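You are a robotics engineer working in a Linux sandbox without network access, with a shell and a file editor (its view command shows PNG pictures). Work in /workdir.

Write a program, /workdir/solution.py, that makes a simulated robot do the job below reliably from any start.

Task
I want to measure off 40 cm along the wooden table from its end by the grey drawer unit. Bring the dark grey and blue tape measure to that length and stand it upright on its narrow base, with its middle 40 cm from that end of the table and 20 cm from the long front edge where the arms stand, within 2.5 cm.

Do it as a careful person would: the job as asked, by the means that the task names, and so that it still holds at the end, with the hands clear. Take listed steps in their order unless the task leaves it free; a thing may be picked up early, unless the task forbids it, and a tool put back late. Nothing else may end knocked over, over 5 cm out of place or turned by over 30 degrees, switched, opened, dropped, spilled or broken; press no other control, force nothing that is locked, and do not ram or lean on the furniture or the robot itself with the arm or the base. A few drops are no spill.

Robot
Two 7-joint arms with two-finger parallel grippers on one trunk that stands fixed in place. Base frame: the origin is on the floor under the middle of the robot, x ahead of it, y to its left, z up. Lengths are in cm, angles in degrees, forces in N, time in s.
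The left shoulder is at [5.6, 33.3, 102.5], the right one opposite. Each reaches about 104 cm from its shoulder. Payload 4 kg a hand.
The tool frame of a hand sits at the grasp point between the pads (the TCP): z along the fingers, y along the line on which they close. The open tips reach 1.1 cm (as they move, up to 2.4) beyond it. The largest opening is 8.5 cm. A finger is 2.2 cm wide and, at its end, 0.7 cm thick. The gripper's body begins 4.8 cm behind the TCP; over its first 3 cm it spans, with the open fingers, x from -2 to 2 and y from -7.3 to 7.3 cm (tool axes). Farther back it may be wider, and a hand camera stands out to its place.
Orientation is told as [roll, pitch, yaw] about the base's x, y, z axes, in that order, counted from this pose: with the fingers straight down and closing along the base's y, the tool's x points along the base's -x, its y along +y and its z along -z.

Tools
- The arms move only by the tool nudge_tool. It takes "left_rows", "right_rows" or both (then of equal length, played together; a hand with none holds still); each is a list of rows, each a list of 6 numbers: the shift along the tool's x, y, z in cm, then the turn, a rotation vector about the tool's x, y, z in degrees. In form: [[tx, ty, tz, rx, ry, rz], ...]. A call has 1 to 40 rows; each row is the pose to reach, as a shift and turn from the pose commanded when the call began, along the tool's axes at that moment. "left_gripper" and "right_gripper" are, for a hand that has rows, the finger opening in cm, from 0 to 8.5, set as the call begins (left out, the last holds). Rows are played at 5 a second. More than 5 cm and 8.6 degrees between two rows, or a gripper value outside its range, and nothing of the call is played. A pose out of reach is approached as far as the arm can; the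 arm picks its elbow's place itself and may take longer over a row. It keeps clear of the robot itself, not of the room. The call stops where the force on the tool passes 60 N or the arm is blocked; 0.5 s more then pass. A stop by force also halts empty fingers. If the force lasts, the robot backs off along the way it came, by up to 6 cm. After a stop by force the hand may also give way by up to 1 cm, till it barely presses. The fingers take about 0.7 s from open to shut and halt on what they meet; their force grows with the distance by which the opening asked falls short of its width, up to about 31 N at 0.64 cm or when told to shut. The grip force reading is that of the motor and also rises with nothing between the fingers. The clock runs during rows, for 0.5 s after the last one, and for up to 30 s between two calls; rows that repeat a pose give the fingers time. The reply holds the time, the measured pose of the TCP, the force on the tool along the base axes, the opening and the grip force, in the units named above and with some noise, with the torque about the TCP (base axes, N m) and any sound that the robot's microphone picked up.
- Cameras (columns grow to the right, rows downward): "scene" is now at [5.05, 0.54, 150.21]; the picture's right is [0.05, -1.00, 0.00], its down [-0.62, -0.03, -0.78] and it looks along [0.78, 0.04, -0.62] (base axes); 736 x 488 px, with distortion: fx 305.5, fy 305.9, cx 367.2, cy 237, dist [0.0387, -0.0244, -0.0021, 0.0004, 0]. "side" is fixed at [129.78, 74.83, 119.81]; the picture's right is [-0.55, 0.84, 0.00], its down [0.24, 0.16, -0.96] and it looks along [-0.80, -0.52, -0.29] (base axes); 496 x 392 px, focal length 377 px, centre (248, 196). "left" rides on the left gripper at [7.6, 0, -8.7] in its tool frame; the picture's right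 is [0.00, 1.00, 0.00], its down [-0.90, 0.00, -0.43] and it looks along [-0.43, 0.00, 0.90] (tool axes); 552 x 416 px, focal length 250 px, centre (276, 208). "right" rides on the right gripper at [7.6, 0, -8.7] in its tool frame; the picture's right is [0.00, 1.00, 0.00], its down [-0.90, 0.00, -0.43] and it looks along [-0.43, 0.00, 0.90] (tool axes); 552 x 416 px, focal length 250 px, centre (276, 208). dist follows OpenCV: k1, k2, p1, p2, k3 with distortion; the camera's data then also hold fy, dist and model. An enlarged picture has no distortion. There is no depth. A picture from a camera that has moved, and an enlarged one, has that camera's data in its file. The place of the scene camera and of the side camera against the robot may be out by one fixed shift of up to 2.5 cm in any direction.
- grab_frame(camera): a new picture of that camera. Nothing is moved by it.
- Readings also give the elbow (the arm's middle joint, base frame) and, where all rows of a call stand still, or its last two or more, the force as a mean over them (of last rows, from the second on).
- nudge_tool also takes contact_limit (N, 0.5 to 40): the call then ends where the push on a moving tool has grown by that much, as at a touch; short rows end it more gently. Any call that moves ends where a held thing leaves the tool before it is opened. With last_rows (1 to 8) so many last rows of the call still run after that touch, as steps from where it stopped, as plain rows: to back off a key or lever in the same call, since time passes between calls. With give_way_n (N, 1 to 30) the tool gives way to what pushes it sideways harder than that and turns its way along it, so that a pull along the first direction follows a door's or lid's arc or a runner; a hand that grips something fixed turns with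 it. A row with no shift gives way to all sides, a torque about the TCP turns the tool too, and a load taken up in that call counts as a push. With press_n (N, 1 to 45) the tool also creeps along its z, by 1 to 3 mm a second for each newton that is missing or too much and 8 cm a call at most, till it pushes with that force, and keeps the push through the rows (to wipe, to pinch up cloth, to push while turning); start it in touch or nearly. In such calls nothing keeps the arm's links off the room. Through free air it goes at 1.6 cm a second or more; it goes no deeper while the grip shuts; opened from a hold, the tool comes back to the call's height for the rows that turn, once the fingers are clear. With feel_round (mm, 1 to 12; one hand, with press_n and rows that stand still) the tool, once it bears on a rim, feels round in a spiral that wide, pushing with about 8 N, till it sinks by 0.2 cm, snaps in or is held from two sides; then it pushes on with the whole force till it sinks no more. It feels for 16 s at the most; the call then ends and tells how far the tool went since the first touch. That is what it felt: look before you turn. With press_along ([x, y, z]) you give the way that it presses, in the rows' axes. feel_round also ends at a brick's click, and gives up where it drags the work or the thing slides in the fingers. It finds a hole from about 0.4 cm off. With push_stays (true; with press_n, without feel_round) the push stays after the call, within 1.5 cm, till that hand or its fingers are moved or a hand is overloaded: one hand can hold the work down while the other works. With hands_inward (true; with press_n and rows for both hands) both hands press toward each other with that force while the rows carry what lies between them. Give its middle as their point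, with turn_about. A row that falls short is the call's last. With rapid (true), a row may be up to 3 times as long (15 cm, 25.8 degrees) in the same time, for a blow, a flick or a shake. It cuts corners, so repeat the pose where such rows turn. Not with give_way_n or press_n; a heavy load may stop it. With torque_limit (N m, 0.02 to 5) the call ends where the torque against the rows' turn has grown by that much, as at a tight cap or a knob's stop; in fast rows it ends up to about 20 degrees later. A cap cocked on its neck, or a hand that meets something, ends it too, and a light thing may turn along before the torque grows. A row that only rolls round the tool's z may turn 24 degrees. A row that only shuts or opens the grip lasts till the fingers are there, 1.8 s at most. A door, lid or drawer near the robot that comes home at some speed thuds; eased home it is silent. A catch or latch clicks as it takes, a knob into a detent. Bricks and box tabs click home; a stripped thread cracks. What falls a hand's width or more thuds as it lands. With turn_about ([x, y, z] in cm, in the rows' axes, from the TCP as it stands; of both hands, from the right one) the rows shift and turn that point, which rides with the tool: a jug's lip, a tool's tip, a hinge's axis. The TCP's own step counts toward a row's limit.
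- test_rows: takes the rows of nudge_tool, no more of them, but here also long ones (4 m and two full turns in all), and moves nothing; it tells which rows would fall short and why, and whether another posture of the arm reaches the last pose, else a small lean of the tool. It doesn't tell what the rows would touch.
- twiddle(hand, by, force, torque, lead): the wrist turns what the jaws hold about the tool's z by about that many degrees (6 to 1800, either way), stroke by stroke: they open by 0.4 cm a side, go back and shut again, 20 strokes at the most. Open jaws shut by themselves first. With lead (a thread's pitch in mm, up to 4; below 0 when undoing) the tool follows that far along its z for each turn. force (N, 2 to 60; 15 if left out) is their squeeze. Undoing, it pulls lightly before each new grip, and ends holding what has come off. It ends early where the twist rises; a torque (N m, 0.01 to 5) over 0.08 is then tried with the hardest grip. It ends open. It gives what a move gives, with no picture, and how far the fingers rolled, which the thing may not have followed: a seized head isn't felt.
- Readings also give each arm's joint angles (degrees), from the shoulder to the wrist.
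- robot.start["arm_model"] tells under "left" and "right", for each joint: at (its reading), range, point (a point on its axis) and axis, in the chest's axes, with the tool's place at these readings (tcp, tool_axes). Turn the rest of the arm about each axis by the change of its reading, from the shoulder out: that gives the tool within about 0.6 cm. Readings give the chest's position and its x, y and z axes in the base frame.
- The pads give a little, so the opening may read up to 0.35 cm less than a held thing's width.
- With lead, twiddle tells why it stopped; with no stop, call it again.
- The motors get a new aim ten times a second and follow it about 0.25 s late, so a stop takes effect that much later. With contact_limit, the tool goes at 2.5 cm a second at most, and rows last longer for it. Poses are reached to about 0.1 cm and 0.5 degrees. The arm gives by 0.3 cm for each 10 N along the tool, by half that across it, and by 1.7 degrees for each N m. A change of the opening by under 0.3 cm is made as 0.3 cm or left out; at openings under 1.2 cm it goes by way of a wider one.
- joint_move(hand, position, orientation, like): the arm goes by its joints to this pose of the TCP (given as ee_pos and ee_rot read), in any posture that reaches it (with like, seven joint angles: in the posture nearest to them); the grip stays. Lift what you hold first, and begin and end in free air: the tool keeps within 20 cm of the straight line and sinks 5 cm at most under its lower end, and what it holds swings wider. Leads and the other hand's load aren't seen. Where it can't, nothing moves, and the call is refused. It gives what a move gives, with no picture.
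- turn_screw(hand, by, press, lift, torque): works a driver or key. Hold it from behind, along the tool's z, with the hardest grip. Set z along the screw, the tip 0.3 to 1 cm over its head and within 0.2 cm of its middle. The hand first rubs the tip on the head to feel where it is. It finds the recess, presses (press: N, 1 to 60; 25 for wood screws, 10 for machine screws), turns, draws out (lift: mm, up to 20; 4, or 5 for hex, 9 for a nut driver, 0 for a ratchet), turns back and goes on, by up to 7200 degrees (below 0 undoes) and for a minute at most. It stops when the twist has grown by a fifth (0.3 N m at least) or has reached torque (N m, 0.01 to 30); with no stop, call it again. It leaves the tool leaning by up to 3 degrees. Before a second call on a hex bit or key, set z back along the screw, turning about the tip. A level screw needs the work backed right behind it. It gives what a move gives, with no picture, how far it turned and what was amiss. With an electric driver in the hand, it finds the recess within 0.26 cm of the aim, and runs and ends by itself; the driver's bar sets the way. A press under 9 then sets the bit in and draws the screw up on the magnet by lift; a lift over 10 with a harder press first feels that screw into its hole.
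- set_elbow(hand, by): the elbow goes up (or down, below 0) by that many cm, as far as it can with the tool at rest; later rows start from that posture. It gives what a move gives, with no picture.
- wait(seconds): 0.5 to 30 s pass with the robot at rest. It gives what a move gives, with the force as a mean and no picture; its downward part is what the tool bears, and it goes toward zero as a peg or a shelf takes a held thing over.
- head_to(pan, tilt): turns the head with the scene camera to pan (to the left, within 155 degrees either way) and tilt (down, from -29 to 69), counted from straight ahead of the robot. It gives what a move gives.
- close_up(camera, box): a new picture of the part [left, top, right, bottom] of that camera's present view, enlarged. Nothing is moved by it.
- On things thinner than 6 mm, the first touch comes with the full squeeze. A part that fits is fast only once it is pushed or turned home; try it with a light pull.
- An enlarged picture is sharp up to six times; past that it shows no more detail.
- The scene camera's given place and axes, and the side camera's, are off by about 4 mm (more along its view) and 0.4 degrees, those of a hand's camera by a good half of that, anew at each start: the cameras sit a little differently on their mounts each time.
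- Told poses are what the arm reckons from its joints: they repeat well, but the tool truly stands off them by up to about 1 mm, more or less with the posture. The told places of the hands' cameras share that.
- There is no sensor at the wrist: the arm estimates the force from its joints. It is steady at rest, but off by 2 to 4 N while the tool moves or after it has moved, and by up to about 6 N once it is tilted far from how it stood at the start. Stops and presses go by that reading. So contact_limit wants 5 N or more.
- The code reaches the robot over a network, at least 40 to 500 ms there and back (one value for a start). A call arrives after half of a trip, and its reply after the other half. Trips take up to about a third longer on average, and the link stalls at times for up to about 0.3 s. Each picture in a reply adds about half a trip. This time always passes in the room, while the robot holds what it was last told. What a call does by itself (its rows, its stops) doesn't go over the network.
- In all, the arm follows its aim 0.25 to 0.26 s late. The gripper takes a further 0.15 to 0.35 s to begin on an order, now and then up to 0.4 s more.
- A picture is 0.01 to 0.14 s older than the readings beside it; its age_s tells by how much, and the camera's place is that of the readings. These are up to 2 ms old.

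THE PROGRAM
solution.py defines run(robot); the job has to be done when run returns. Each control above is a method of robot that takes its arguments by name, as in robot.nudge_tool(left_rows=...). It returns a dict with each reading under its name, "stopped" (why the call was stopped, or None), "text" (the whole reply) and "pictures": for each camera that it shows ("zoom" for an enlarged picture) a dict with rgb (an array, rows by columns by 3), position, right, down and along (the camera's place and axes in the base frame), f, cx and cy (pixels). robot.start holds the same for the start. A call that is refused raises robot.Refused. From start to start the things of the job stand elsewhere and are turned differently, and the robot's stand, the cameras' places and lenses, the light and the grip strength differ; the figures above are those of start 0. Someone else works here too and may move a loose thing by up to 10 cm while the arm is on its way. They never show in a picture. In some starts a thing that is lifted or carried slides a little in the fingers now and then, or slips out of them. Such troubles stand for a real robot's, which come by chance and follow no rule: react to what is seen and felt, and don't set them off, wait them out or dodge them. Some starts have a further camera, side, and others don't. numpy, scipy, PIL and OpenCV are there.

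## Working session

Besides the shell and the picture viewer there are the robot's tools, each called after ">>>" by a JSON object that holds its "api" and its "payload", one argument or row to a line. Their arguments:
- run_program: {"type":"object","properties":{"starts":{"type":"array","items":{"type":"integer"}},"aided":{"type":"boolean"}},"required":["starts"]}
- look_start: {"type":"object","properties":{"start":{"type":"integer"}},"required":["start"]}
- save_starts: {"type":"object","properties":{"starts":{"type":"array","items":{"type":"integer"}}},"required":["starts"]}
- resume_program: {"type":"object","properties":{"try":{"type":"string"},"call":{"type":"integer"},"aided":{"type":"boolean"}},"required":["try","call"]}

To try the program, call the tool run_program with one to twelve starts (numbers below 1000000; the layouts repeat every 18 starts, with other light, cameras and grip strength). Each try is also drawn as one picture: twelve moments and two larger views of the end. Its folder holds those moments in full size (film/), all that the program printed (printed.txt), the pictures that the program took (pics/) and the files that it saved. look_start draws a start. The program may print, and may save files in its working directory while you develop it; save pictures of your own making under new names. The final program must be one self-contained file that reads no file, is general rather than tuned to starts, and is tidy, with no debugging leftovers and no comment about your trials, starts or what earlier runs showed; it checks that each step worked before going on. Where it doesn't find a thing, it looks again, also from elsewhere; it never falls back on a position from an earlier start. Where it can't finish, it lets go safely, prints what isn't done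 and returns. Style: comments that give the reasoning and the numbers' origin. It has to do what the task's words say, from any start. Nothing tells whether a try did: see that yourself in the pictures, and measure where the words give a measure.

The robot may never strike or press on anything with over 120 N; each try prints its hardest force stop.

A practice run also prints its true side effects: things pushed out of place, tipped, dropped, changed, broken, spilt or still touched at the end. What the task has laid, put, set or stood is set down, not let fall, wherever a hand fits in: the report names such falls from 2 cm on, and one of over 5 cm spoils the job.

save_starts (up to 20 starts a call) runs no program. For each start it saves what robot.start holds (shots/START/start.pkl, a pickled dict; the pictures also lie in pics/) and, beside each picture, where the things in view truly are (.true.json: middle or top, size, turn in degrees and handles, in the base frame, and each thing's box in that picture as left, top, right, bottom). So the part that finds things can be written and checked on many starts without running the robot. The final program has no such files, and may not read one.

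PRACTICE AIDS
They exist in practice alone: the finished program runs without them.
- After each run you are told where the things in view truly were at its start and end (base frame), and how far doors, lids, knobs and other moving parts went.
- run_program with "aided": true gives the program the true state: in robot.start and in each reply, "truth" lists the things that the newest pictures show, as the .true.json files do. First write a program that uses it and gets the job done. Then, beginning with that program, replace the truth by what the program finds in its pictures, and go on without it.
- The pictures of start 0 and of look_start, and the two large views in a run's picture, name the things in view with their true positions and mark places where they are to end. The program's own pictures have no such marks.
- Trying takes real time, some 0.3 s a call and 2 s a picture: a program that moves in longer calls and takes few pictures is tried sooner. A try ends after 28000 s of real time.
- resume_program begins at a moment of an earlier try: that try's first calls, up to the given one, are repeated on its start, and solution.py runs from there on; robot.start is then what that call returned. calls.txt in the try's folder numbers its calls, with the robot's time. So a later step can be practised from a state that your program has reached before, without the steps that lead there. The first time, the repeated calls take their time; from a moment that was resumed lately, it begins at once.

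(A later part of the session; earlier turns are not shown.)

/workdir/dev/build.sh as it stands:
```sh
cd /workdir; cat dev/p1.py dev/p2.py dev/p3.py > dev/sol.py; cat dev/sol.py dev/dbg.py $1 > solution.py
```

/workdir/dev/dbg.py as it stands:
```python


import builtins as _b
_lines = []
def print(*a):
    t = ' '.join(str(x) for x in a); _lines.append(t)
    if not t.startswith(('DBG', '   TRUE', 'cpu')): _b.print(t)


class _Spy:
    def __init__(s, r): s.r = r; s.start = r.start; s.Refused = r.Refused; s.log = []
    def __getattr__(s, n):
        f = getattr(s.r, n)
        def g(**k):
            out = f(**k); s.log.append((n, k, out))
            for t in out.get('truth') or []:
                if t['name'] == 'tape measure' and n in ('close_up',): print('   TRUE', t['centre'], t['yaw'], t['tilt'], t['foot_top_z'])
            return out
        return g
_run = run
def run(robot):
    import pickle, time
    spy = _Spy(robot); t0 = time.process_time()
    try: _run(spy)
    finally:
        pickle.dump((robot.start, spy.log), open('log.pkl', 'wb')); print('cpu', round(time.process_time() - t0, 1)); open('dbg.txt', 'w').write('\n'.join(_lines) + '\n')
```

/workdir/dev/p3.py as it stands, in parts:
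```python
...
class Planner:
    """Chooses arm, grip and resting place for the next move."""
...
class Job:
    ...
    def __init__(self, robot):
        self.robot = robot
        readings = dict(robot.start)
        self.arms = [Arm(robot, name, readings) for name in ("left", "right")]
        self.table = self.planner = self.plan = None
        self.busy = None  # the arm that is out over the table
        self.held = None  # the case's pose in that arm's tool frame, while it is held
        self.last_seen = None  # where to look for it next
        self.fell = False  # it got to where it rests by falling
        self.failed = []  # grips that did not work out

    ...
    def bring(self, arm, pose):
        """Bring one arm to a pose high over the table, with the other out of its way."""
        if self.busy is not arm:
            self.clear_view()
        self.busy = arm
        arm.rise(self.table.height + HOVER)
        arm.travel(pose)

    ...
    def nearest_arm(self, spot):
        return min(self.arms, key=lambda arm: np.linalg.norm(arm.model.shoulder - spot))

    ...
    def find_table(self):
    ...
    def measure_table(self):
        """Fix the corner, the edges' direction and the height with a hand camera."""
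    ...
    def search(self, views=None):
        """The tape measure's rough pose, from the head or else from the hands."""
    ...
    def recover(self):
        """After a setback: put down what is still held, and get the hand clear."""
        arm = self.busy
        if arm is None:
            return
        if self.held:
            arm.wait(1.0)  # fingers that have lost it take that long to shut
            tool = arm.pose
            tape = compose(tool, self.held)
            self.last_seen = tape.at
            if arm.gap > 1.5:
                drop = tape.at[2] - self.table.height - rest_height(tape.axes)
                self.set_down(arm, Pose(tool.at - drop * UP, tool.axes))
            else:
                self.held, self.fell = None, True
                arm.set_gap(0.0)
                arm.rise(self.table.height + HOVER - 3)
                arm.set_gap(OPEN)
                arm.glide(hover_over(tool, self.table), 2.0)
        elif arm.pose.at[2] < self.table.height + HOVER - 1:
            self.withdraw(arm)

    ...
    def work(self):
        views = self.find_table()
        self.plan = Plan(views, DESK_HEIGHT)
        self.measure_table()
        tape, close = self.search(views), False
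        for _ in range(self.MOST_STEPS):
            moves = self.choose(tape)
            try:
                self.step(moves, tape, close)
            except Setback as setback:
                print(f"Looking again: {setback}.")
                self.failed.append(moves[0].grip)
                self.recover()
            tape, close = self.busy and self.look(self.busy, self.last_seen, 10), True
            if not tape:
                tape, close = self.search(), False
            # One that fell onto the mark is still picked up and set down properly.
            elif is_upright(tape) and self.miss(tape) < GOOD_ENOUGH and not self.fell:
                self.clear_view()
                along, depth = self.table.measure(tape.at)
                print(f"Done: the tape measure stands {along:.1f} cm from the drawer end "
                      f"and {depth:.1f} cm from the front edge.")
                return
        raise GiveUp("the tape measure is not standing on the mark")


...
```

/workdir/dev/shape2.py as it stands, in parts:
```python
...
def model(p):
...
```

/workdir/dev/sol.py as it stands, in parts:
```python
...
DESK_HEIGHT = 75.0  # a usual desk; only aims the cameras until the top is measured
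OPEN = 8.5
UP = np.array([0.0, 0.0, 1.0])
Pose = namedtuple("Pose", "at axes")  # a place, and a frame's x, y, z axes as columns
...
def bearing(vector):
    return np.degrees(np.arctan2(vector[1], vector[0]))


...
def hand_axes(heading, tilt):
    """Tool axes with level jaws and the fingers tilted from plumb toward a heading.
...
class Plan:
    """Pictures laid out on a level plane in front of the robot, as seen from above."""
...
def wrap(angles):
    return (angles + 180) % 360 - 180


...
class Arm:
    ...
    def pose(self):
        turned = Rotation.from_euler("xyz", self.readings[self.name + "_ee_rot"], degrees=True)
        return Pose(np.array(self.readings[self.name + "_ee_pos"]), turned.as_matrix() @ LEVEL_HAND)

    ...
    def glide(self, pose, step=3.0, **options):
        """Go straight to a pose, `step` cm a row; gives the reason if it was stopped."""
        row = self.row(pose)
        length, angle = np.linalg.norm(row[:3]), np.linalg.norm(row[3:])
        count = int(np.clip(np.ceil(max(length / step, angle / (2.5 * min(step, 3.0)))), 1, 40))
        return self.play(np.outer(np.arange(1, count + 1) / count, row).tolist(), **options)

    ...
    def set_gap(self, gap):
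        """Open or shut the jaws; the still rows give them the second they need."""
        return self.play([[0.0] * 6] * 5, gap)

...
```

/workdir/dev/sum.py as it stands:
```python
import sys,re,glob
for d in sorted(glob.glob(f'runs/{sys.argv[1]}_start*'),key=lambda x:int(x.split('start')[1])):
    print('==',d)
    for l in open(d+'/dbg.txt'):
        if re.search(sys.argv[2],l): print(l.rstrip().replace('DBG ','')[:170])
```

```bash
cd /workdir && for s in 16 21 23; do echo == $s; sed -n '/^DBG choose/,$p' runs/006_start$s/dbg.txt | sed 's/DBG //' | cut -c1-175; done
```

```text
== 16
choose right axis 0 tilt 57 from -3 to [ 88.4 -12.1  75.8] -3 True 2.9 431
travel right [76.7 11.1 90.8] [ 53.  62.  17.  58.  54.  34. -92.] [53.3, 61.1, 18.7, 59.5, 53.0, 33.4, -91.4]  44.7
   TRUE [85.8, 11.2, 79.3] -90.0 1 [76.0, 82.7]
fit [86.12 11.24 79.17] up [0. 0. 1.] yaw -90.5 q 0.8 (1.2, 0.29)
choose right axis 0 tilt 57 from -1 to [ 88.4 -12.1  75.8] -1 True 2.6 384
play right 5 [80.74 11.36 82.79] gap 8.5 F [-1.2, -2.6, -0.2] q [ 50  71  21  53  54  27 -94] 
   TRUE [85.8, 11.2, 79.3] -90.0 1 [76.0, 82.7]
fit [86.03 11.29 79.17] up [0. 0. 1.] yaw -90.7 q 0.85 (1.21, 0.284)
play right 1 [81.02 11.28 82.44] gap 8.5 F [-2.0, -1.4, -1.4] q [ 50  72  21  52  54  27 -94] 
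play right 12 [86.02 11.31 79.14] gap 8.5 F [-2.7, -3.0, -1.1] q [ 43  81  14  34  50  32 -82] 
   TRUE [85.8, 11.2, 79.3] -90.0 1 [76.0, 82.7]
fit [85.89 11.37 79.17] up [0. 0. 1.] yaw -90.3 q 0.88 (1.15, 0.171)
play right 5 [86.02 11.29 79.2 ] gap 7.21 F [-2.6, -2.4, -0.5] q [ 43  81  15  34  50  32 -83] 
play right 2 [85.98 11.37 81.86] gap 7.21 F [0.9, -0.9, -1.9] q [ 43  78  13  35  49  33 -80] 
play right 4 [82.64  4.3  81.85] gap 6.65 F [-2.8, 2.2, 5.6] q [  50   70   30   63   60   14 -104] 
   TRUE [81.9, 4.1, 79.3] -83.0 0 [76.0, 82.7]
in hand [-0.48 -0.01 -2.34] [82.03  4.29 79.54] q 0.68 swung 2.6 q 0.68
Looking again: the tape measure has slid in the fingers.
play right 17 [82.52  4.22 81.86] gap 6.65 F [-3.6, -0.6, 1.8] q [  50   70   31   64   60   14 -105] stopped in row 9 (right hand): the force on the tool changed by as much a
play right 5 [82.45  4.24 81.84] gap 8.5 F [-2.6, -1.2, -0.1] q [  50   70   30   64   60   15 -104] 
play right 7 [77.    4.3  85.36] gap 8.5 F [0.1, -2.4, 0.1] q [  59   64   38   76   61   11 -110] 
play right 3 [75.68  4.24 90.78] gap 8.5 F [-1.0, -1.4, -0.2] q [  58   56   32   78   60   16 -102] 
   TRUE [81.7, 4.1, 79.3] -83.0 1 [76.0, 82.7]
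fit [82.01  4.11 79.17] up [0. 0. 1.] yaw -84.4 q 0.8 (1.19, 0.252)
choose right axis 0 tilt 35 from 6 to [ 88.4 -12.1  75.8] 6 True 1.0 360
travel right [77.4  3.7 90.8] [ 33.  56.  -0.  53.  24.  42. -41.] [31.9, 55.2, -2.5, 53.8, 26.3, 42.2, -42.1]  76.1
   TRUE [81.7, 4.1, 79.3] -83.0 1 [76.0, 82.7]
fit [81.76  4.14 79.17] up [0. 0. 1.] yaw -83.2 q 0.8 (1.22, 0.184)
choose right axis 0 tilt 35 from 7 to [ 88.4 -12.1  75.8] 7 True -0.0 359
play right 4 [78.12  3.83 84.49] gap 8.5 F [-2.2, -1.7, -0.1] q [ 32  60  -1  56  27  34 -44] 
   TRUE [81.7, 4.1, 79.3] -83.0 1 [76.0, 82.7]
fit [81.75  4.17 79.17] up [0. 0. 1.] yaw -83.3 q 0.87 (1.19, 0.19)
play right 1 [78.26  3.73 84.02] gap 8.5 F [-2.9, -0.1, 1.1] q [ 32  60  -1  56  27  34 -44] 
play right 12 [81.75  4.16 79.25] gap 8.5 F [-1.6, -2.2, 0.3] q [ 30  69  -2  46  26  36 -41] 
   TRUE [81.7, 4.1, 79.3] -83.0 1 [76.0, 82.7]
fit [81.7   4.22 79.17] up [0. 0. 1.] yaw -83.6 q 0.84 (1.17, 0.158)
play right 5 [81.74  4.1  79.16] gap 7.21 F [-1.6, 0.2, 0.4] q [ 31  69  -1  45  26  36 -41] 
play right 2 [81.76  4.08 81.81] gap 7.21 F [-1.2, -0.8, -3.2] q [ 30  67  -2  45  26  38 -40] 
play right 9 [ 88.51 -12.11  81.88] gap 6.72 F [-2.6, -0.7, 1.9] q [ 13  67  -9  47  23  33 -23] 
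   TRUE [88.1, -12.1, 79.3] -91.0 0 [76.0, 82.7]
in hand [-0.33 -0.04 -2.8 ] [ 88.14 -12.15  79.  ] q 0.71 swung -6.2 q 0.71
Looking again: the tape measure has slid in the fingers.
play right 13 [ 88.54 -12.02  81.89] gap 6.72 F [-1.7, -1.3, 0.5] q [ 13  67  -9  47  23  33 -23] stopped in row 7 (right hand): the force on the tool changed by as much as wa
play right 5 [ 88.45 -12.03  81.89] gap 8.5 F [-1.6, -0.8, -0.6] q [ 13  66  -9  47  23  33 -23] 
play right 7 [ 84.76 -12.51  87.23] gap 8.5 F [-2.3, 1.6, -0.5] q [ 13  57  -8  58  23  32 -25] 
play right 2 [ 83.85 -12.56  90.77] gap 8.5 F [-1.1, 0.9, -1.0] q [ 13  54  -9  58  22  35 -24] 
   TRUE [88.1, -12.0, 79.3] -91.0 1 [76.0, 82.7]
fit [ 88.18 -11.99  79.17] up [0. 0. 1.] yaw -90.2 q 0.82 (1.21, 0.191)
travel right [ 34.9 -60.5 107.5] [-44.   8.  -0.  92.  -1.  75.  14.] [-43.2, 8.6, 1.8, 91.9, -1.4, 74.7, 15.2]  106.4
Done: the tape measure stands 40.1 cm from the drawer end and 19.8 cm from the front edge.
cpu 7.4
== 21
choose left axis 1 tilt 45 from 86 to [ 88.1 -11.8  75.9] -34 True 3.1 639
travel left [82.1 25.5 90.9] [ 16.  48.  20.  74. -34.  25.  25.] [14.6, 47.0, 17.5, 75.1, -31.4, 23.4, 24.0]  37.7
offset [ 0.12 -0.09  0.11] 0.02
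travel left [73.3 39.9 90.9] [  18.   64.   17.   42.   30.   82. -103.] [18.7, 63.2, 19.1, 44.1, 28.2, 80.3, -101.9]  45.3
   TRUE [74.1, 45.8, 79.3] -90.0 1 [76.0, 82.7]
fit [73.98 45.88 79.28] up [0. 0. 1.] yaw -90.5 q 0.73 (1.25, 0.166)
choose left axis 1 tilt 45 from 89 to [ 88.1 -11.8  75.9] -31 True 2.8 570
play left 4 [73.87 40.49 84.62] gap 8.53 F [1.7, 0.4, 3.6] q [  18   70   20   39   26   81 -106] 
   TRUE [74.1, 45.8, 79.3] -90.0 1 [76.0, 82.7]
fit [73.94 45.89 79.28] up [0. 0. 1.] yaw -90.2 q 0.77 (1.25, 0.176)
play left 1 [73.89 40.75 84.45] gap 8.53 F [1.8, -0.8, 3.5] q [  17   70   20   40   26   80 -106] 
play left 13 [73.95 45.03 80.14] gap 8.53 F [1.5, 0.5, 2.9] q [  14   73   18   43   29   74 -107] 
   TRUE [74.1, 45.8, 79.3] -90.0 1 [76.0, 82.7]
fit [73.92 45.94 79.28] up [0. 0. 1.] yaw -90.4 q 0.76 (1.24, 0.17)
play left 5 [73.94 44.98 80.16] gap 3.2 F [1.1, 1.2, 2.2] q [  14   72   18   44   29   73 -108] 
play left 2 [73.96 45.   82.56] gap 3.2 F [0.5, 0.1, -2.4] q [  14   70   18   44   29   74 -106] 
play left 10 [81.62 27.8  82.77] gap 3.2 F [0.9, 1.0, 5.6] q [ 26  67  15  51  36  55 -94] 
   TRUE [82.9, 29.5, 79.4] -126.0 0 [76.0, 82.7]
in hand [ 0.78  1.06 -2.57] [82.94 29.59 79.35] q 0.85 swung -0.2 q 0.86
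Looking again: the tape measure has slid in the fingers.
play left 13 [81.65 27.86 82.8 ] gap 3.2 F [3.2, 0.9, 3.4] q [ 26  67  16  52  36  54 -95] stopped in row 7 (left hand): the force on the tool changed by as much as was asked;
play left 5 [81.67 27.94 82.75] gap 8.53 F [2.8, -0.1, 0.8] q [ 25  67  15  51  36  55 -94] 
play left 7 [78.88 24.27 87.32] gap 8.53 F [1.8, -0.1, 0.6] q [ 30  62  15  54  36  59 -94] 
play left 2 [78.31 23.32 91.03] gap 8.53 F [0.5, 0.2, -0.7] q [ 30  59  15  53  35  62 -92] 
   TRUE [83.0, 29.6, 79.3] -126.0 1 [76.0, 82.7]
fit [82.91 29.73 79.28] up [0. 0. 1.] yaw -126.3 q 0.77 (1.25, 0.192)
choose left axis 1 tilt 45 from 54 to [ 88.1 -11.8  75.9] -21 True 1.7 593
play left 4 [79.76 25.45 84.67] gap 8.53 F [-0.2, 0.9, 2.8] q [ 29  64  16  53  35  57 -95] 
   TRUE [83.0, 29.6, 79.3] -126.0 1 [76.0, 82.7]
fit [82.91 29.75 79.28] up [0. 0. 1.] yaw -126.3 q 0.8 (1.25, 0.191)
play left 1 [79.85 25.62 84.38] gap 8.53 F [0.2, 1.1, 1.7] q [ 28  65  16  54  36  56 -95] 
play left 13 [82.41 29.05 80.04] gap 8.53 F [-1.5, -0.6, 1.7] q [ 24  70  16  49  35  53 -94] 
   TRUE [83.0, 29.6, 79.3] -126.0 1 [76.0, 82.7]
fit [82.93 29.83 79.28] up [0. 0. 1.] yaw -125.9 q 0.77 (1.24, 0.179)
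play left 5 [82.43 29.02 80.09] gap 3.2 F [-1.4, -0.6, 1.7] q [ 24  70  16  49  35  53 -94] 
play left 2 [82.4  29.09 82.55] gap 3.2 F [1.2, -1.6, -0.4] q [ 24  68  16  49  35  55 -92] 
play left 7 [81.28 16.63 82.61] gap 3.2 F [-0.3, -0.3, 2.2] q [ 32  62  15  64  43  38 -90] 
   TRUE [83.1, 17.7, 79.4] -149.0 0 [76.0, 82.7]
in hand [ 1.11  0.66 -2.51] [83.19 17.77 79.35] q 0.84 swung 0.3 q 0.84
Looking again: the tape measure has slid in the fingers.
play left 14 [81.31 16.74 82.63] gap 3.2 F [-0.6, -1.4, 1.2] q [ 32  62  15  64  43  38 -90] stopped in row 7 (left hand): the force on the tool changed by as much as was aske
play left 5 [81.33 16.81 82.63] gap 8.53 F [0.2, -0.8, 0.7] q [ 32  62  14  63  43  38 -90] 
play left 7 [77.39 14.44 87.16] gap 8.53 F [1.6, -0.4, 1.2] q [ 37  55  15  70  43  41 -91] 
play left 2 [76.47 13.77 90.97] gap 8.53 F [2.1, -0.1, 0.0] q [ 37  52  14  69  42  44 -88] 
   TRUE [83.2, 17.8, 79.3] -149.0 1 [76.0, 82.7]
fit [83.13 18.02 79.28] up [0. 0. 1.] yaw -149.3 q 0.79 (1.25, 0.211)
choose right axis 1 tilt 45 from 31 to [ 88.1 -11.8  75.9] 46 True 1.2 730
travel left [ 34.7  60.4 107.5] [-44.   8.  -0.  92.  -1.  75.  14.] [-41.8, 8.3, 3.8, 92.3, -2.0, 74.6, 16.0]  103.0
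travel right [77.5 14.7 90.9] [ 28.  58. -17.  55.  38.  25. -29.] [27.7, 58.6, -17.5, 55.6, 37.7, 25.3, -28.9]  107.0
   TRUE [83.2, 17.8, 79.3] -149.0 1 [76.0, 82.7]
fit [83.17 17.83 79.28] up [0. 0. 1.] yaw -148.3 q 0.79 (1.25, 0.222)
choose right axis 1 tilt 45 from 32 to [ 88.1 -11.8  75.9] 47 True 0.2 727
play right 4 [78.53 14.94 84.82] gap 8.53 F [2.6, 0.3, 0.0] q [ 28  64 -15  56  38  19 -29] 
   TRUE [83.2, 17.8, 79.3] -149.0 1 [76.0, 82.7]
fit [83.2  17.79 79.28] up [0. 0. 1.] yaw -148.3 q 0.83 (1.25, 0.218)
play right 1 [78.85 15.2  84.29] gap 8.53 F [3.0, -1.3, 0.8] q [ 28  65 -16  54  38  20 -28] 
play right 12 [82.47 17.22 80.14] gap 8.53 F [2.6, 0.6, -0.7] q [ 28  76 -21  37  37  26 -21] 
   TRUE [83.2, 17.8, 79.3] -149.0 1 [76.0, 82.7]
fit [83.22 17.85 79.28] up [0. 0. 1.] yaw -149.1 q 0.83 (1.24, 0.206)
play right 5 [82.46 17.22 80.15] gap 3.2 F [3.2, 0.0, -0.9] q [ 28  76 -20  37  37  26 -21] 
play right 2 [82.53 17.36 83.02] gap 3.2 F [3.0, -1.0, -4.7] q [ 28  74 -22  36  36  28 -19] 
play right 5 [81.27  8.12 82.21] gap 3.2 F [1.3, 0.4, -3.2] q [ 16  66 -24  59  37  15 -14] 
   TRUE [82.0, 8.7, 81.5] -144.0 1 [78.1, 84.8]
in hand [-0.01  0.    0.09] [82.05  8.69 81.45] q 0.91 swung -0.0 q 0.92
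play right 6 [81.37 -3.46 82.71] gap 3.2 F [0.5, -0.7, -4.3] q [ -5  68 -44  67  43  17   4] 
   TRUE [82.1, -2.9, 81.9] -138.0 0 [78.5, 85.3]
in hand [-0.02 -0.02  0.12] [82.06 -2.83 81.97] q 0.88 swung 0.1 q 0.88
play right 6 [ 87.54 -12.56  82.61] gap 3.2 F [0.2, -0.4, -3.4] q [-14  79 -61  49  40  34  31] 
   TRUE [88.1, -11.9, 81.5] -133.0 2 [78.0, 85.0]
in hand [-0.09 -0.1  -0.23] [ 88.12 -11.94  81.53] q 0.88 swung -2.2 q 0.91
play right 6 [ 87.52 -12.43  80.93] gap 3.2 F [0.3, 0.6, -2.7] q [-14  80 -61  49  40  34  31] 
play right 23 [ 87.44 -12.49  80.54] gap 3.2 F [0.0, 1.2, -1.4] q [-14  80 -60  49  40  33  31] stopped in row 12 (right hand): the force on the tool changed by as much as was
play right 5 [ 87.46 -12.49  80.57] gap 8.53 F [-0.7, 0.9, -1.0] q [-14  80 -60  49  40  34  31] 
play right 7 [ 84.29 -15.84  85.13] gap 8.53 F [1.1, 0.6, -1.0] q [-20  73 -60  60  39  32  29] 
play right 3 [ 83.58 -16.68  90.86] gap 8.53 F [2.5, 0.6, -0.4] q [-21  68 -62  60  37  37  28] 
   TRUE [88.0, -11.8, 79.3] -133.0 1 [76.0, 82.7]
fit [ 87.99 -11.85  79.28] up [0. 0. 1.] yaw -132.5 q 0.78 (1.26, 0.204)
travel right [ 35.  -60.5 107.5] [-44.   8.   0.  92.  -1.  75.  14.] [-43.7, 8.7, 1.2, 91.7, -1.5, 74.7, 15.2]  143.7
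Done: the tape measure stands 39.9 cm from the drawer end and 19.9 cm from the front edge.
cpu 10.4
== 23
choose left axis 0 tilt 57 from -4 to [ 88.2 -12.   75.6] -19 True 3.5 310
travel left [82.3 25.1 90.6] [ 16.  49.  20.  73. -34.  25.  25.] [14.9, 47.5, 17.7, 74.6, -32.3, 23.7, 24.6]  37.3
offset [ 0.14 -0.2  -0.09] 0.02
travel left [70.  43.5 90.6] [-17.  38.   0. 115.  33. -33. -17.] [-18.9, 38.2, -1.4, 115.4, 33.7, -33.0, -16.3]  41.5
   TRUE [75.7, 43.8, 79.3] -90.0 1 [76.0, 82.7]
fit [75.85 43.93 78.97] up [0. 0. 1.] yaw -91.1 q 0.85 (1.19, 0.292)
choose left axis 0 tilt 57 from -1 to [ 88.2 -12.   75.6] -16 True 2.7 303
play left 5 [70.47 44.12 82.57] gap 8.53 F [3.7, 1.3, -1.6] q [-15  49   3 115  24 -43 -10] 
   TRUE [75.7, 43.8, 79.3] -90.0 1 [76.0, 82.7]
fit [75.96 43.95 78.97] up [0. 0. 1.] yaw -89.8 q 0.87 (1.2, 0.319)
play left 1 [70.81 43.92 82.14] gap 8.53 F [2.9, 1.2, -1.3] q [-13  50   4 115  20 -44  -9] 
play left 13 [76.05 43.91 79.05] gap 8.53 F [3.2, 0.5, -0.8] q [-12  57   3 104  20 -40 -10] 
   TRUE [75.7, 43.8, 79.3] -90.0 1 [76.0, 82.7]
fit [75.85 43.98 78.97] up [0. 0. 1.] yaw -90.1 q 0.89 (1.17, 0.193)
play left 5 [76.04 43.9  79.07] gap 7.2 F [3.2, 1.5, -0.5] q [-12  57   3 104  20 -40 -10] 
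play left 2 [76.04 43.92 81.48] gap 7.2 F [4.0, 0.4, -4.8] q [-12  53   2 105  21 -37 -11] 
play left 10 [82.58 27.15 81.78] gap 7.06 F [3.2, 1.8, 1.0] q [  8  56   6  94   6 -27  -9] 
   TRUE [82.0, 27.2, 79.3] -96.0 0 [76.0, 82.7]
in hand [-0.34  0.04 -2.76] [82.03 27.2  78.95] q 0.74 swung -0.2 q 0.74
Looking again: the tape measure has slid in the fingers.
play left 13 [82.57 27.08 81.77] gap 6.7 F [3.8, 0.7, 0.9] q [  8  56   6  94   5 -27  -9] stopped in row 7 (left hand): the force on the tool changed by as much as was asked;
play left 5 [82.49 27.11 81.68] gap 8.53 F [4.1, -0.4, -0.4] q [  8  56   6  94   6 -28  -9] 
play left 7 [77.03 27.56 85.27] gap 8.53 F [2.4, -0.7, -1.6] q [  8  48   6 106   5 -32  -8] 
play left 3 [75.75 27.62 90.62] gap 8.53 F [3.5, 1.2, -1.6] q [  8  41   5 108   6 -26  -8] 
   TRUE [82.0, 27.2, 79.3] -96.0 1 [76.0, 82.7]
fit [82.23 27.26 78.97] up [0. 0. 1.] yaw -96.7 q 0.83 (1.19, 0.315)
choose left axis 0 tilt 57 from -7 to [ 88.2 -12.   75.6] -22 True 2.4 223
play left 5 [76.86 27.89 82.54] gap 8.53 F [2.9, 0.2, -0.5] q [  5  52   4 106   9 -35  -8] 
   TRUE [82.0, 27.2, 79.3] -96.0 1 [76.0, 82.7]
fit [82.22 27.29 78.97] up [0. 0. 1.] yaw -95.7 q 0.86 (1.2, 0.326)
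play left 1 [77.17 27.81 82.19] gap 8.53 F [3.0, -0.3, -0.7] q [  6  52   4 105   7 -34  -7] 
play left 13 [82.31 27.28 79.02] gap 8.53 F [2.5, 0.5, -1.2] q [  6  60   4  94   6 -31  -8] 
   TRUE [82.0, 27.2, 79.3] -96.0 1 [76.0, 82.7]
fit [82.16 27.3  78.97] up [0. 0. 1.] yaw -96.4 q 0.85 (1.17, 0.193)
play left 5 [82.29 27.28 79.03] gap 7.2 F [3.5, 0.3, -1.7] q [  6  60   4  94   7 -31  -8] 
play left 2 [82.29 27.31 81.48] gap 7.2 F [2.5, 1.0, -4.2] q [  6  56   4  94   7 -28  -8] 
play left 6 [82.44 15.43 81.48] gap 7.2 F [3.2, 0.6, -3.7] q [ 18  58   6  90  -1 -24  -6] 
   TRUE [82.1, 15.5, 81.8] -100.0 0 [78.4, 85.2]
in hand [-0.02  0.    0.07] [82.27 15.46 81.5 ] q 0.82 swung 0.0 q 0.82
play left 8 [82.4  -0.26 81.56] gap 7.2 F [3.9, 1.1, -5.3] q [ 33  62  12  78 -11 -16  -4] 
   TRUE [82.0, -0.2, 81.9] -106.0 0 [78.5, 85.2]
in hand [-0.08  0.02  0.15] [82.17 -0.19 81.67] q 0.82 swung 0.0 q 0.82
play left 7 [ 88.38 -12.04  81.7 ] gap 7.2 F [2.7, 0.7, -4.2] q [ 37  75  19  44 -16   6  -6] 
   TRUE [88.0, -11.9, 82.0] -111.0 2 [78.5, 85.4]
in hand [-0.07  0.03 -0.18] [ 88.17 -11.95  81.47] q 0.86 swung -1.7 q 0.88
play left 7 [ 88.25 -12.15  79.71] gap 7.2 F [3.2, 0.8, -3.9] q [ 38  77  20  44 -16   5  -6] 
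play left 22 [ 88.34 -12.13  79.12] gap 7.2 F [3.0, 0.7, -0.4] q [ 37  78  18  43 -15   4  -5] stopped in row 16 (left hand): the force on the tool changed by as much as was a
play left 5 [ 88.35 -12.12  79.02] gap 8.53 F [2.8, 0.4, -0.5] q [ 37  78  18  44 -15   3  -5] 
play left 7 [ 83.16 -10.1   82.57] gap 8.53 F [3.8, -0.3, -1.6] q [ 38  66  14  64 -13  -6  -3] 
play left 5 [82.2  -9.55 90.63] gap 8.53 F [3.4, 0.2, -1.4] q [ 40  58  16  67 -13   0  -3] 
   TRUE [88.0, -12.0, 79.3] -112.0 1 [76.0, 82.7]
fit [ 88.31 -11.9   78.97] up [0. 0. 1.] yaw -111.8 q 0.85 (1.2, 0.285)
travel left [ 34.6  60.4 107.5] [-44.   8.  -0.  92.  -1.  75.  14.] [-41.8, 8.2, 3.6, 92.4, -1.8, 74.6, 15.6]  101.6
Done: the tape measure stands 40.1 cm from the drawer end and 20.1 cm from the front edge.
cpu 6.4
```

```bash
cd /workdir && python - <<'E'
p=open('dev/p3.py').read()
p=p.replace('''            self.last_seen = tape.at
            if arm.gap > 1.5:''','''            self.last_seen, self.fell = tape.at, True
            if arm.gap > 1.5:''')
p=p.replace('''                self.held, self.fell = None, True
''','''                self.held = None
''')
p=p.replace('''        self.measure_table()
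        tape, close = self.search(views), False
        for _ in range''','''        self.measure_table()
        self.bring_to_mark(self.search(views))

    def bring_to_mark(self, tape):
        close = False
        for _ in range''')
open('dev/p3.py','w').write(p)
E
cat > dev/knock.py <<'E'

def _work(self):
    global FROM_END, FROM_FRONT
    rng = np.random.default_rng(int(abs(self.robot.start['pictures']['scene']['position'][0]) * 1e4))
    views = self.find_table()
    self.plan = Plan(views, DESK_HEIGHT)
    self.measure_table()
    tape = self.search(views)
    FROM_END, FROM_FRONT = rng.uniform(35, 100), rng.uniform(12, 17)
    # park the tape at a random place and turn
    want = rng.uniform(-180, 180)
    moves0 = Planner.moves
    def moves(s, tape, grips, spots):
        ms = moves0(s, tape, grips, [])
        def yaw(m): return bearing(tape.axes[:, 0]) + m.heading - (bearing(m.grip.pose.axes[:, 1]) + 90)
        return sorted([m._replace(cost=m.cost + abs(wrap(2 * (yaw(m) - want))) / 40) for m in ms], key=lambda m: m.cost)
    Planner.moves = moves
    seen = []
    look0 = Job.look
    def look(s, *a):
        t = look0(s, *a); seen.append(t); return t
    Job.look = look
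    self.bring_to_mark(tape)
    Planner.moves = moves0
    tape = seen[-1]
    push = tape.axes[:, 1] * rng.choice([-1, 1])
    if push @ self.table.inward < -0.5 and FROM_FRONT < 14: push = -push
    arm = self.nearest_arm(tape.at)
    axes = hand_axes(bearing(tape.at - arm.model.shoulder), 30)
    tip = tape.at + 2.2 * UP - axes[:, 2] * 2.4
    self.bring(arm, Pose(tip - 5 * push + 10 * UP, axes))
    arm.set_gap(0.0)
    arm.glide(Pose(tip - 5 * push, axes))
    arm.glide(Pose(tip + 2.5 * push, axes), 1.0)
    arm.glide(Pose(tip + 2.5 * push + 10 * UP, axes))
    arm.set_gap(OPEN)
    print('KNOCKED', tape.at.round(1), 'yaw', round(bearing(tape.axes[:, 0])), 'push', round(bearing(push)))
    FROM_END, FROM_FRONT = 40.0, 20.0
    self.failed = []
    self.bring_to_mark(self.search())
Job.work = _work
E
sh dev/build.sh dev/knock.py; cat > dev/kn.py <<'E'
import sys,re,glob
for d in sorted(glob.glob(f'runs/{sys.argv[1]}_start{sys.argv[3] if len(sys.argv)>3 else "*"}'),key=lambda x:int(x.split('start')[1])):
    print('==',d); on=False
    for l in open(d+'/dbg.txt'):
        on|='KNOCKED' in l
        if on and re.search(sys.argv[2],l): print(l.rstrip().replace('DBG ','')[:190])
E
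```

```text
(no output)
```

>>> {"api": "run_program", "payload": {
  "starts": [1,2,4,8,9,13],
  "aided": true
}}

```text
start 1: the program ran to its end; ended at 256 s after 154 calls; force stops 0; side effects: none; picture: runs/007_start1/film.png
truly, at the start (base frame, cm): tape measure middle [62.1, 12.9, 79.3], turned -90.0 degrees; table front top [71.5, 28.0, 76.0], turned -90.0 degrees
truly, at the end (base frame, cm): tape measure middle [78.1, -16.8, 79.3], turned -162.0 degrees; table front top [71.5, 28.0, 76.0], turned -90.0 degrees
truly, parts that move: laptop power button slides from 0 (shut) to 2 (open) mm: -0 at the start, -0 to -0 on the way, -0 at the end; laptop lid turns from 0 (shut) to 125 (open) degrees: 108.1 at the start, 108.1 to 108.1 on the way, 108.1 at the end; stapler arm turns from 0 (shut) to 9 (open) degrees: -0 at the start, -0 to -0 on the way, -0 at the end
Looking again: the tape measure has slid in the fingers.
Looking again: the tape measure has slid in the fingers.
Looking again: the tape measure has slid in the fingers.
Looking again: the tape measure has slid in the fingers.
Done: the tape measure stands 35.7 cm from the drawer end and 16.7 cm from the front edge.
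KNOCKED [ 74.9 -21.2  79.3] yaw -112 push 158
Looking again: the tape measure has slid in the fingers.
Done: the tape measure stands 40.1 cm from the drawer end and 19.9 cm from the front edge.

start 2: the program ran to its end; ended at 150 s after 74 calls; force stops 0; side effects: none; picture: runs/007_start2/film.png
truly, at the start (base frame, cm): tape measure middle [68.3, 22.5, 79.3], turned -90.0 degrees; table front top [76.5, 23.0, 76.0], turned -90.0 degrees
truly, at the end (base frame, cm): tape measure middle [83.4, -21.6, 79.3], turned 42.0 degrees; table front top [76.5, 23.0, 76.0], turned -90.0 degrees
truly, parts that move: laptop power button slides from 0 (shut) to 2 (open) mm: -0 at the start, -0 to -0 on the way, -0 at the end; current dial turns from 0 (shut) to 240 (open) degrees: -0 at the start, -0 to -0 on the way, -0 at the end; quiet fan rotor turns from 0 (shut) to 360 (open) degrees: 0 at the start, 0 to 0 on the way, 0 at the end; fan tester switch turns from -9 (shut) to 9 (open) degrees: -9 at the start, -9 to -9 on the way, -9 at the end; blower rotor turns from 0 (shut) to 360 (open) degrees: -0 at the start, -0 to -0 on the way, -0 at the end; laptop lid turns from 0 (shut) to 125 (open) degrees: 108.1 at the start, 108.1 to 108.1 on the way, 108.1 at the end
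Done: the tape measure stands 63.4 cm from the drawer end and 16.0 cm from the front edge.
KNOCKED [79.2  1.7 79.5] yaw 30 push -60
Done: the tape measure stands 40.0 cm from the drawer end and 20.0 cm from the front edge.

start 4: the program ran to its end; ended at 224 s after 123 calls; force stops 0; side effects: none; picture: runs/007_start4/film.png
truly, at the start (base frame, cm): tape measure middle [73.4, 21.2, 79.3], turned -90.0 degrees; table front top [76.5, 33.0, 76.0], turned -90.0 degrees
truly, at the end (base frame, cm): tape measure middle [83.2, -12.0, 79.3], turned 22.0 degrees; table front top [76.5, 33.0, 76.0], turned -90.0 degrees
truly, parts that move: laptop power button slides from 0 (shut) to 2 (open) mm: -0 at the start, -0 to -0 on the way, -0 at the end; fan tester switch turns from -9 (shut) to 9 (open) degrees: -9 at the start, -9 to -9 on the way, -9 at the end; blower rotor turns from 0 (shut) to 360 (open) degrees: -0 at the start, -0 to -0 on the way, -0 at the end; laptop lid turns from 0 (shut) to 125 (open) degrees: 108.1 at the start, 108.1 to 108.1 on the way, 108.1 at the end
Looking again: the tape measure has slid in the fingers.
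Looking again: the tape measure has slid in the fingers.
Looking again: the tape measure has slid in the fingers.
Done: the tape measure stands 40.6 cm from the drawer end and 13.4 cm from the front edge.
KNOCKED [ 76.5 -11.5  79. ] yaw -7 push -97
Done: the tape measure stands 40.1 cm from the drawer end and 20.0 cm from the front edge.

start 8: the program ran to its end; ended at 182 s after 90 calls; force stops 0; side effects: none; picture: runs/007_start8/film.png
truly, at the start (base frame, cm): tape measure middle [77.8, 30.5, 79.3], turned -90.0 degrees; table front top [81.5, 28.0, 76.0], turned -90.0 degrees
truly, at the end (base frame, cm): tape measure middle [88.3, -17.2, 79.3], turned -120.0 degrees; table front top [81.5, 28.0, 76.0], turned -90.0 degrees
truly, parts that move: laptop power button slides from 0 (shut) to 2 (open) mm: -0 at the start, -0 to -0 on the way, -0 at the end; fan tester switch turns from -9 (shut) to 9 (open) degrees: -9 at the start, -9 to -9 on the way, -9 at the end; current dial turns from 0 (shut) to 240 (open) degrees: -0 at the start, -0 to -0 on the way, -0 at the end; quiet fan rotor turns from 0 (shut) to 360 (open) degrees: 0 at the start, 0 to 0 on the way, 0 at the end; blower rotor turns from 0 (shut) to 360 (open) degrees: -0 at the start, -0 to -0 on the way, -0 at the end; laptop lid turns from 0 (shut) to 125 (open) degrees: 108.1 at the start, 108.1 to 108.1 on the way, 108.1 at the end
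Looking again: the tape measure has slid in the fingers.
Done: the tape measure stands 72.8 cm from the drawer end and 12.6 cm from the front edge.
KNOCKED [81.1 15.7 79.1] yaw -106 push -16
Done: the tape measure stands 39.8 cm from the drawer end and 20.3 cm from the front edge.

start 9: the program ran to its end; ended at 149 s after 74 calls; force stops 0; side effects: none; picture: runs/007_start9/film.png
truly, at the start (base frame, cm): tape measure middle [80.4, 41.5, 79.3], turned -90.0 degrees; table front top [76.5, 33.0, 76.0], turned -90.0 degrees
truly, at the end (base frame, cm): tape measure middle [83.1, -11.8, 79.3], turned 168.0 degrees; table front top [76.5, 33.0, 76.0], turned -90.0 degrees
truly, parts that move: laptop power button slides from 0 (shut) to 2 (open) mm: -0 at the start, -0 to -0 on the way, -0 at the end; blower rotor turns from 0 (shut) to 360 (open) degrees: -0 at the start, -0 to -0 on the way, -0 at the end; laptop lid turns from 0 (shut) to 125 (open) degrees: 108.1 at the start, 108.1 to 108.1 on the way, 108.1 at the end
Done: the tape measure stands 79.7 cm from the drawer end and 14.2 cm from the front edge.
KNOCKED [77.4 27.8 78.9] yaw -149 push -59
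Done: the tape measure stands 40.0 cm from the drawer end and 20.0 cm from the front edge.

start 13: the program ran to its end; ended at 160 s after 81 calls; force stops 0; side effects: none; picture: runs/007_start13/film.png
truly, at the start (base frame, cm): tape measure middle [69.8, -3.1, 79.3], turned -90.0 degrees; table front top [76.5, 28.0, 76.0], turned -90.0 degrees
truly, at the end (base frame, cm): tape measure middle [83.1, -16.9, 79.3], turned -123.0 degrees; table front top [76.5, 28.0, 76.0], turned -90.0 degrees
truly, parts that move: laptop lid turns from 0 (shut) to 125 (open) degrees: 108.1 at the start, 108.1 to 108.1 on the way, 108.1 at the end; laptop power button slides from 0 (shut) to 2 (open) mm: -0 at the start, -0 to -0 on the way, -0 at the end; fan tester switch turns from -9 (shut) to 9 (open) degrees: -9 at the start, -9 to -9 on the way, -9 at the end; blower rotor turns from 0 (shut) to 360 (open) degrees: -0 at the start, -0 to -0 on the way, -0 at the end
Done: the tape measure stands 77.6 cm from the drawer end and 15.1 cm from the front edge.
KNOCKED [78.3 20.7 78.9] yaw -121 push -31
Done: the tape measure stands 40.0 cm from the drawer end and 20.1 cm from the front edge.
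```

```bash
cd /workdir && python dev/sum.py 007 'choose|Looking|in hand|KNOCK|short|refused|cpu' | cut -c1-150; sed -n '1,/KNOCKED/p' runs/007_start1/dbg.txt | grep -B4 -A1 'Looking' | cut -c1-150 | head -60
```

```text
== runs/007_start1
choose right axis 1 tilt 15 from 87 to [ 74.8 -21.1  75.9] 57 True 0.9 246
choose right axis 1 tilt 15 from 90 to [ 74.8 -21.1  75.9] 60 True -0.1 245
in hand [-0.02 -0.1  -0.13] [72.12  2.6  81.62] q 0.91 swung 1.0 q 0.9
in hand [ 0.27  0.68 -2.65] [ 72.45 -10.22  79.23] q 0.86 swung -0.6 q 0.87
Looking again: the tape measure has slid in the fingers.
choose right axis 1 tilt 15 from 69 to [ 74.8 -21.1  75.9] 69 True -0.5 243
in hand [ 0.31  0.8  -2.82] [ 75.13 -20.44  79.18] q 0.86 swung -0.6 q 0.87
Looking again: the tape measure has slid in the fingers.
choose right axis 1 tilt 15 from 69 to [ 74.8 -21.1  75.9] 69 True -0.6 243
in hand [-0.01 -0.04 -2.74] [ 74.81 -21.04  79.21] q 0.87 swung -1.2 q 0.89
Looking again: the tape measure has slid in the fingers.
choose right axis 1 tilt 25 from 69 to [ 74.8 -21.1  75.9] 69 True 0.4 243
choose right axis 1 tilt 25 from 68 to [ 74.8 -21.1  75.9] 68 True -0.6 243
in hand [ 0.03  0.05 -2.74] [ 74.88 -21.03  79.17] q 0.9 swung -0.1 q 0.9
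Looking again: the tape measure has slid in the fingers.
choose right axis 1 tilt 35 from 68 to [ 74.8 -21.1  75.9] 68 True 0.4 243
choose right axis 1 tilt 35 from 68 to [ 74.8 -21.1  75.9] 68 True -0.6 243
in hand [-0.03 -0.07 -0.25] [ 74.81 -21.17  81.51] q 0.92 swung 1.4 q 0.92
KNOCKED [ 74.9 -21.2  79.3] yaw -112 push 158
choose right axis 1 tilt 25 from 60 to [ 78.2 -16.8  75.9] 60 True 0.2 2067
choose right axis 1 tilt 25 from 63 to [ 78.2 -16.8  75.9] 63 True -0.8 1963
in hand [-0.   -0.02 -2.8 ] [ 78.13 -16.85  79.11] q 0.9 swung 0.6 q 0.9
Looking again: the tape measure has slid in the fingers.
choose right axis 1 tilt 25 from 63 to [ 78.2 -16.8  75.9] 18 True 0.1 1033
in hand [-0.05 -0.01 -0.29] [ 78.11 -16.87  81.45] q 0.91 swung 0.0 q 0.91
cpu 22.0
== runs/007_start2
choose left axis 1 tilt 45 from 267 to [79.3  1.7 76.1] 27 True 1.2 170
choose left axis 1 tilt 45 from 270 to [79.3  1.7 76.1] 30 True 0.4 172
in hand [ 0.05 -0.07 -0.42] [77.29 16.33 81.48] q 0.92 swung -1.0 q 0.91
in hand [ 0.08 -0.01 -0.45] [77.36  8.03 81.5 ] q 0.93 swung 0.0 q 0.93
in hand [ 0.05  0.03 -0.4 ] [79.35  1.72 81.51] q 0.93 swung 0.4 q 0.93
KNOCKED [79.2  1.7 79.5] yaw 30 push -60
choose right axis 1 tilt 35 from 40 to [ 83.2 -21.7  76.1] 40 True 0.3 677
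choose right axis 1 tilt 35 from 42 to [ 83.2 -21.7  76.1] 42 True -0.7 680
in hand [ 0.01 -0.01 -0.14] [ 83.28 -21.67  81.87] q 0.87 swung 0.6 q 0.88
cpu 8.2
== runs/007_start4
choose left axis 1 tilt 35 from 268 to [ 76.4 -11.4  75.6] -2 True 2.0 119
choose left axis 1 tilt 35 from -90 to [ 76.4 -11.4  75.6] -15 True 0.7 107
in hand [ 0.05 -0.12  0.11] [77.23 11.47 81.62] q 0.93 swung 1.1 q 0.93
in hand [-0.9   0.69 -2.36] [76.28 -1.   79.4 ] q 0.92 swung -0.0 q 0.92
Looking again: the tape measure has slid in the fingers.
choose left axis 1 tilt 35 from -38 to [ 76.4 -11.4  75.6] -8 True -0.5 171
in hand [-0.88  0.12 -2.38] [ 75.53 -11.35  79.25] q 0.93 swung 0.1 q 0.93
Looking again: the tape measure has slid in the fingers.
choose left axis 1 tilt 35 from -8 to [ 76.4 -11.4  75.6] -8 True -0.8 206
in hand [-0.04  0.   -2.72] [ 76.3  -11.36  78.98] q 0.94 swung 1.5 q 0.95
Looking again: the tape measure has slid in the fingers.
choose right axis 1 tilt 15 from -7 to [ 76.4 -11.4  75.6] -7 True 0.1 196
choose right axis 1 tilt 15 from -7 to [ 76.4 -11.4  75.6] -7 True -0.9 196
in hand [ 0.18 -0.02  0.35] [ 76.62 -11.3   81.94] q 0.87 swung -0.1 q 0.87
KNOCKED [ 76.5 -11.5  79. ] yaw -7 push -97
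choose right axis 1 tilt 25 from 19 to [ 83.1 -12.1  75.6] -11 True 0.5 687
choose right axis 1 tilt 25 from 21 to [ 83.1 -12.1  75.6] 21 True -0.9 690
in hand [ 0.01  0.01 -0.05] [ 83.2  -12.07  81.47] q 0.86 swung -2.2 q 0.86
cpu 16.0
== runs/007_start8
choose left axis 0 tilt 25 from -1 to [80.9 15.7 75.7] -16 True 1.1 66
choose left axis 0 tilt 25 from 0 to [80.9 15.7 75.7] -15 True 0.1 66
in hand [-0.42  0.13 -2.78] [80.43 15.67 79.03] q 0.84 swung -0.3 q 0.84
Looking again: the tape measure has slid in the fingers.
choose left axis 0 tilt 25 from -15 to [80.9 15.7 75.7] -15 True -0.1 78
in hand [ 0.1  -0.03 -0.02] [80.9  15.72 81.49] q 0.86 swung 0.0 q 0.86
KNOCKED [81.1 15.7 79.1] yaw -106 push -16
choose left axis 0 tilt 57 from -16 to [ 88.3 -17.2  75.7] -31 True 4.6 270
choose left axis 0 tilt 57 from -15 to [ 88.3 -17.2  75.7] -30 True 3.7 272
in hand [ 0.05 -0.02 -0.05] [82.42  5.05 81.62] q 0.82 swung -0.7 q 0.84
in hand [-0.03  0.01 -0.06] [82.36 -7.68 81.46] q 0.81 swung -0.7 q 0.83
in hand [-0.    0.   -0.13] [ 88.15 -17.17  81.25] q 0.83 swung -0.5 q 0.84
cpu 10.4
== runs/007_start9
choose left axis 0 tilt 25 from -3 to [77.3 27.8 75.5] -63 True 1.4 96
choose left axis 0 tilt 25 from 0 to [77.3 27.8 75.5] -60 True 0.6 90
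in hand [ 0.01 -0.01  0.05] [77.41 27.85 81.54] q 0.91 swung -0.4 q 0.9
KNOCKED [77.4 27.8 78.9] yaw -149 push -59
choose left axis 1 tilt 45 from 33 to [ 83.3 -12.   75.5] -12 True 1.0 1084
choose left axis 1 tilt 45 from 33 to [ 83.3 -12.   75.5] -12 True -0.0 1023
in hand [0.05 0.02 0.32] [77.24 12.79 81.68] q 0.92 swung -0.2 q 0.93
in hand [0.06 0.   0.36] [77.35 -1.36 81.75] q 0.92 swung 0.4 q 0.92
in hand [ 0.06 -0.01  0.34] [ 83.38 -11.96  81.75] q 0.92 swung 0.3 q 0.92
cpu 8.6
== runs/007_start13
choose left axis 0 tilt 15 from -1 to [78.1 20.8 75.6] -31 True 1.2 197
choose left axis 0 tilt 15 from -1 to [78.1 20.8 75.6] -31 True 0.2 198
in hand [ 0.17 -0.03  0.28] [77.37  4.06 81.66] q 0.87 swung -1.1 q 0.88
in hand [ 0.06 -0.02  0.06] [77.23 13.5  81.59] q 0.87 swung -0.6 q 0.87
in hand [ 0.13 -0.05  0.08] [78.23 20.8  81.41] q 0.89 swung -0.6 q 0.89
KNOCKED [78.3 20.7 78.9] yaw -121 push -31
choose right axis 1 tilt 45 from 53 to [ 83.2 -17.   75.6] 53 True 1.9 599
choose left axis 0 tilt 45 from -34 to [ 83.2 -17.   75.6] -34 True 2.2 542
choose left axis 0 tilt 45 from -34 to [ 83.2 -17.   75.6] -34 True 1.2 542
in hand [-0.06  0.05  0.18] [77.19  7.63 81.66] q 0.84 swung -3.4 q 0.86
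in hand [-0.06  0.05  0.18] [77.18 -6.45 81.69] q 0.85 swung -1.8 q 0.85
in hand [-0.06  0.04  0.25] [ 83.22 -16.97  81.52] q 0.87 swung -2.1 q 0.87
cpu 9.4
DBG in hand [-0.02 -0.1  -0.13] [72.12  2.6  81.62] q 0.91 swung 1.0 q 0.9
DBG play right 7 [ 72.08 -11.16  83.01] gap 3.2 F [-1.8, -0.3, 1.5] q [ 13  58   0  55 -15  60  63] 
   TRUE [72.5, -10.3, 79.3] -111.0 1 [76.0, 82.7]
DBG in hand [ 0.27  0.68 -2.65] [ 72.45 -10.22  79.23] q 0.86 swung -0.6 q 0.87
Looking again: the tape measure has slid in the fingers.
DBG play right 13 [ 72.12 -11.13  83.02] gap 3.2 F [-0.3, 0.1, -1.2] q [ 13  58   0  54 -15  60  63] stopped in row 7 (right hand): the force on the t
--
DBG play right 2 [ 72.38 -10.46  82.92] gap 3.2 F [0.0, -0.2, -2.5] q [ 13  59  -1  52 -13  62  62] 
DBG play right 6 [ 74.73 -21.47  83.13] gap 3.2 F [-0.2, 0.1, 3.3] q [  3  60  -1  50 -15  64  71] 
   TRUE [75.1, -20.5, 79.3] -111.0 1 [76.0, 82.7]
DBG in hand [ 0.31  0.8  -2.82] [ 75.13 -20.44  79.18] q 0.86 swung -0.6 q 0.87
Looking again: the tape measure has slid in the fingers.
DBG play right 13 [ 74.75 -21.49  83.13] gap 3.2 F [-1.0, -0.4, 0.1] q [  3  60  -1  50 -15  64  71] stopped in row 7 (right hand): the force on the t
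--
DBG play right 2 [ 75.03 -20.65  83.08] gap 3.2 F [-1.3, 0.0, 2.9] q [  4  60  -2  49 -13  65  69] 
DBG play right 1 [ 74.73 -21.23  83.11] gap 3.2 F [0.7, 2.1, 4.8] q [  3  60  -2  50 -13  64  70] 
   TRUE [74.8, -21.1, 79.3] -112.0 1 [76.0, 82.7]
DBG in hand [-0.01 -0.04 -2.74] [ 74.81 -21.04  79.21] q 0.87 swung -1.2 q 0.89
Looking again: the tape measure has slid in the fingers.
DBG play right 13 [ 74.69 -21.31  83.09] gap 3.2 F [0.1, 1.1, 1.4] q [  3  60  -2  50 -13  64  70] stopped in row 6 (right hand): the force on the too
--
DBG play right 2 [ 74.63 -21.54  82.98] gap 3.2 F [-1.8, 0.3, 1.1] q [ -1  58  -1  58 -27  57  83] 
DBG play right 1 [ 74.67 -21.54  82.99] gap 3.2 F [0.4, 1.1, 2.9] q [ -1  58  -1  58 -27  57  83] 
   TRUE [74.9, -21.1, 79.3] -112.0 1 [76.0, 82.7]
DBG in hand [ 0.03  0.05 -2.74] [ 74.88 -21.03  79.17] q 0.9 swung -0.1 q 0.9
Looking again: the tape measure has slid in the fingers.
DBG play right 13 [ 74.58 -21.59  83.01] gap 3.2 F [-0.2, 0.2, 0.4] q [ -1  58  -2  58 -27  57  83] stopped in row 7 (right hand): the force on the to
```

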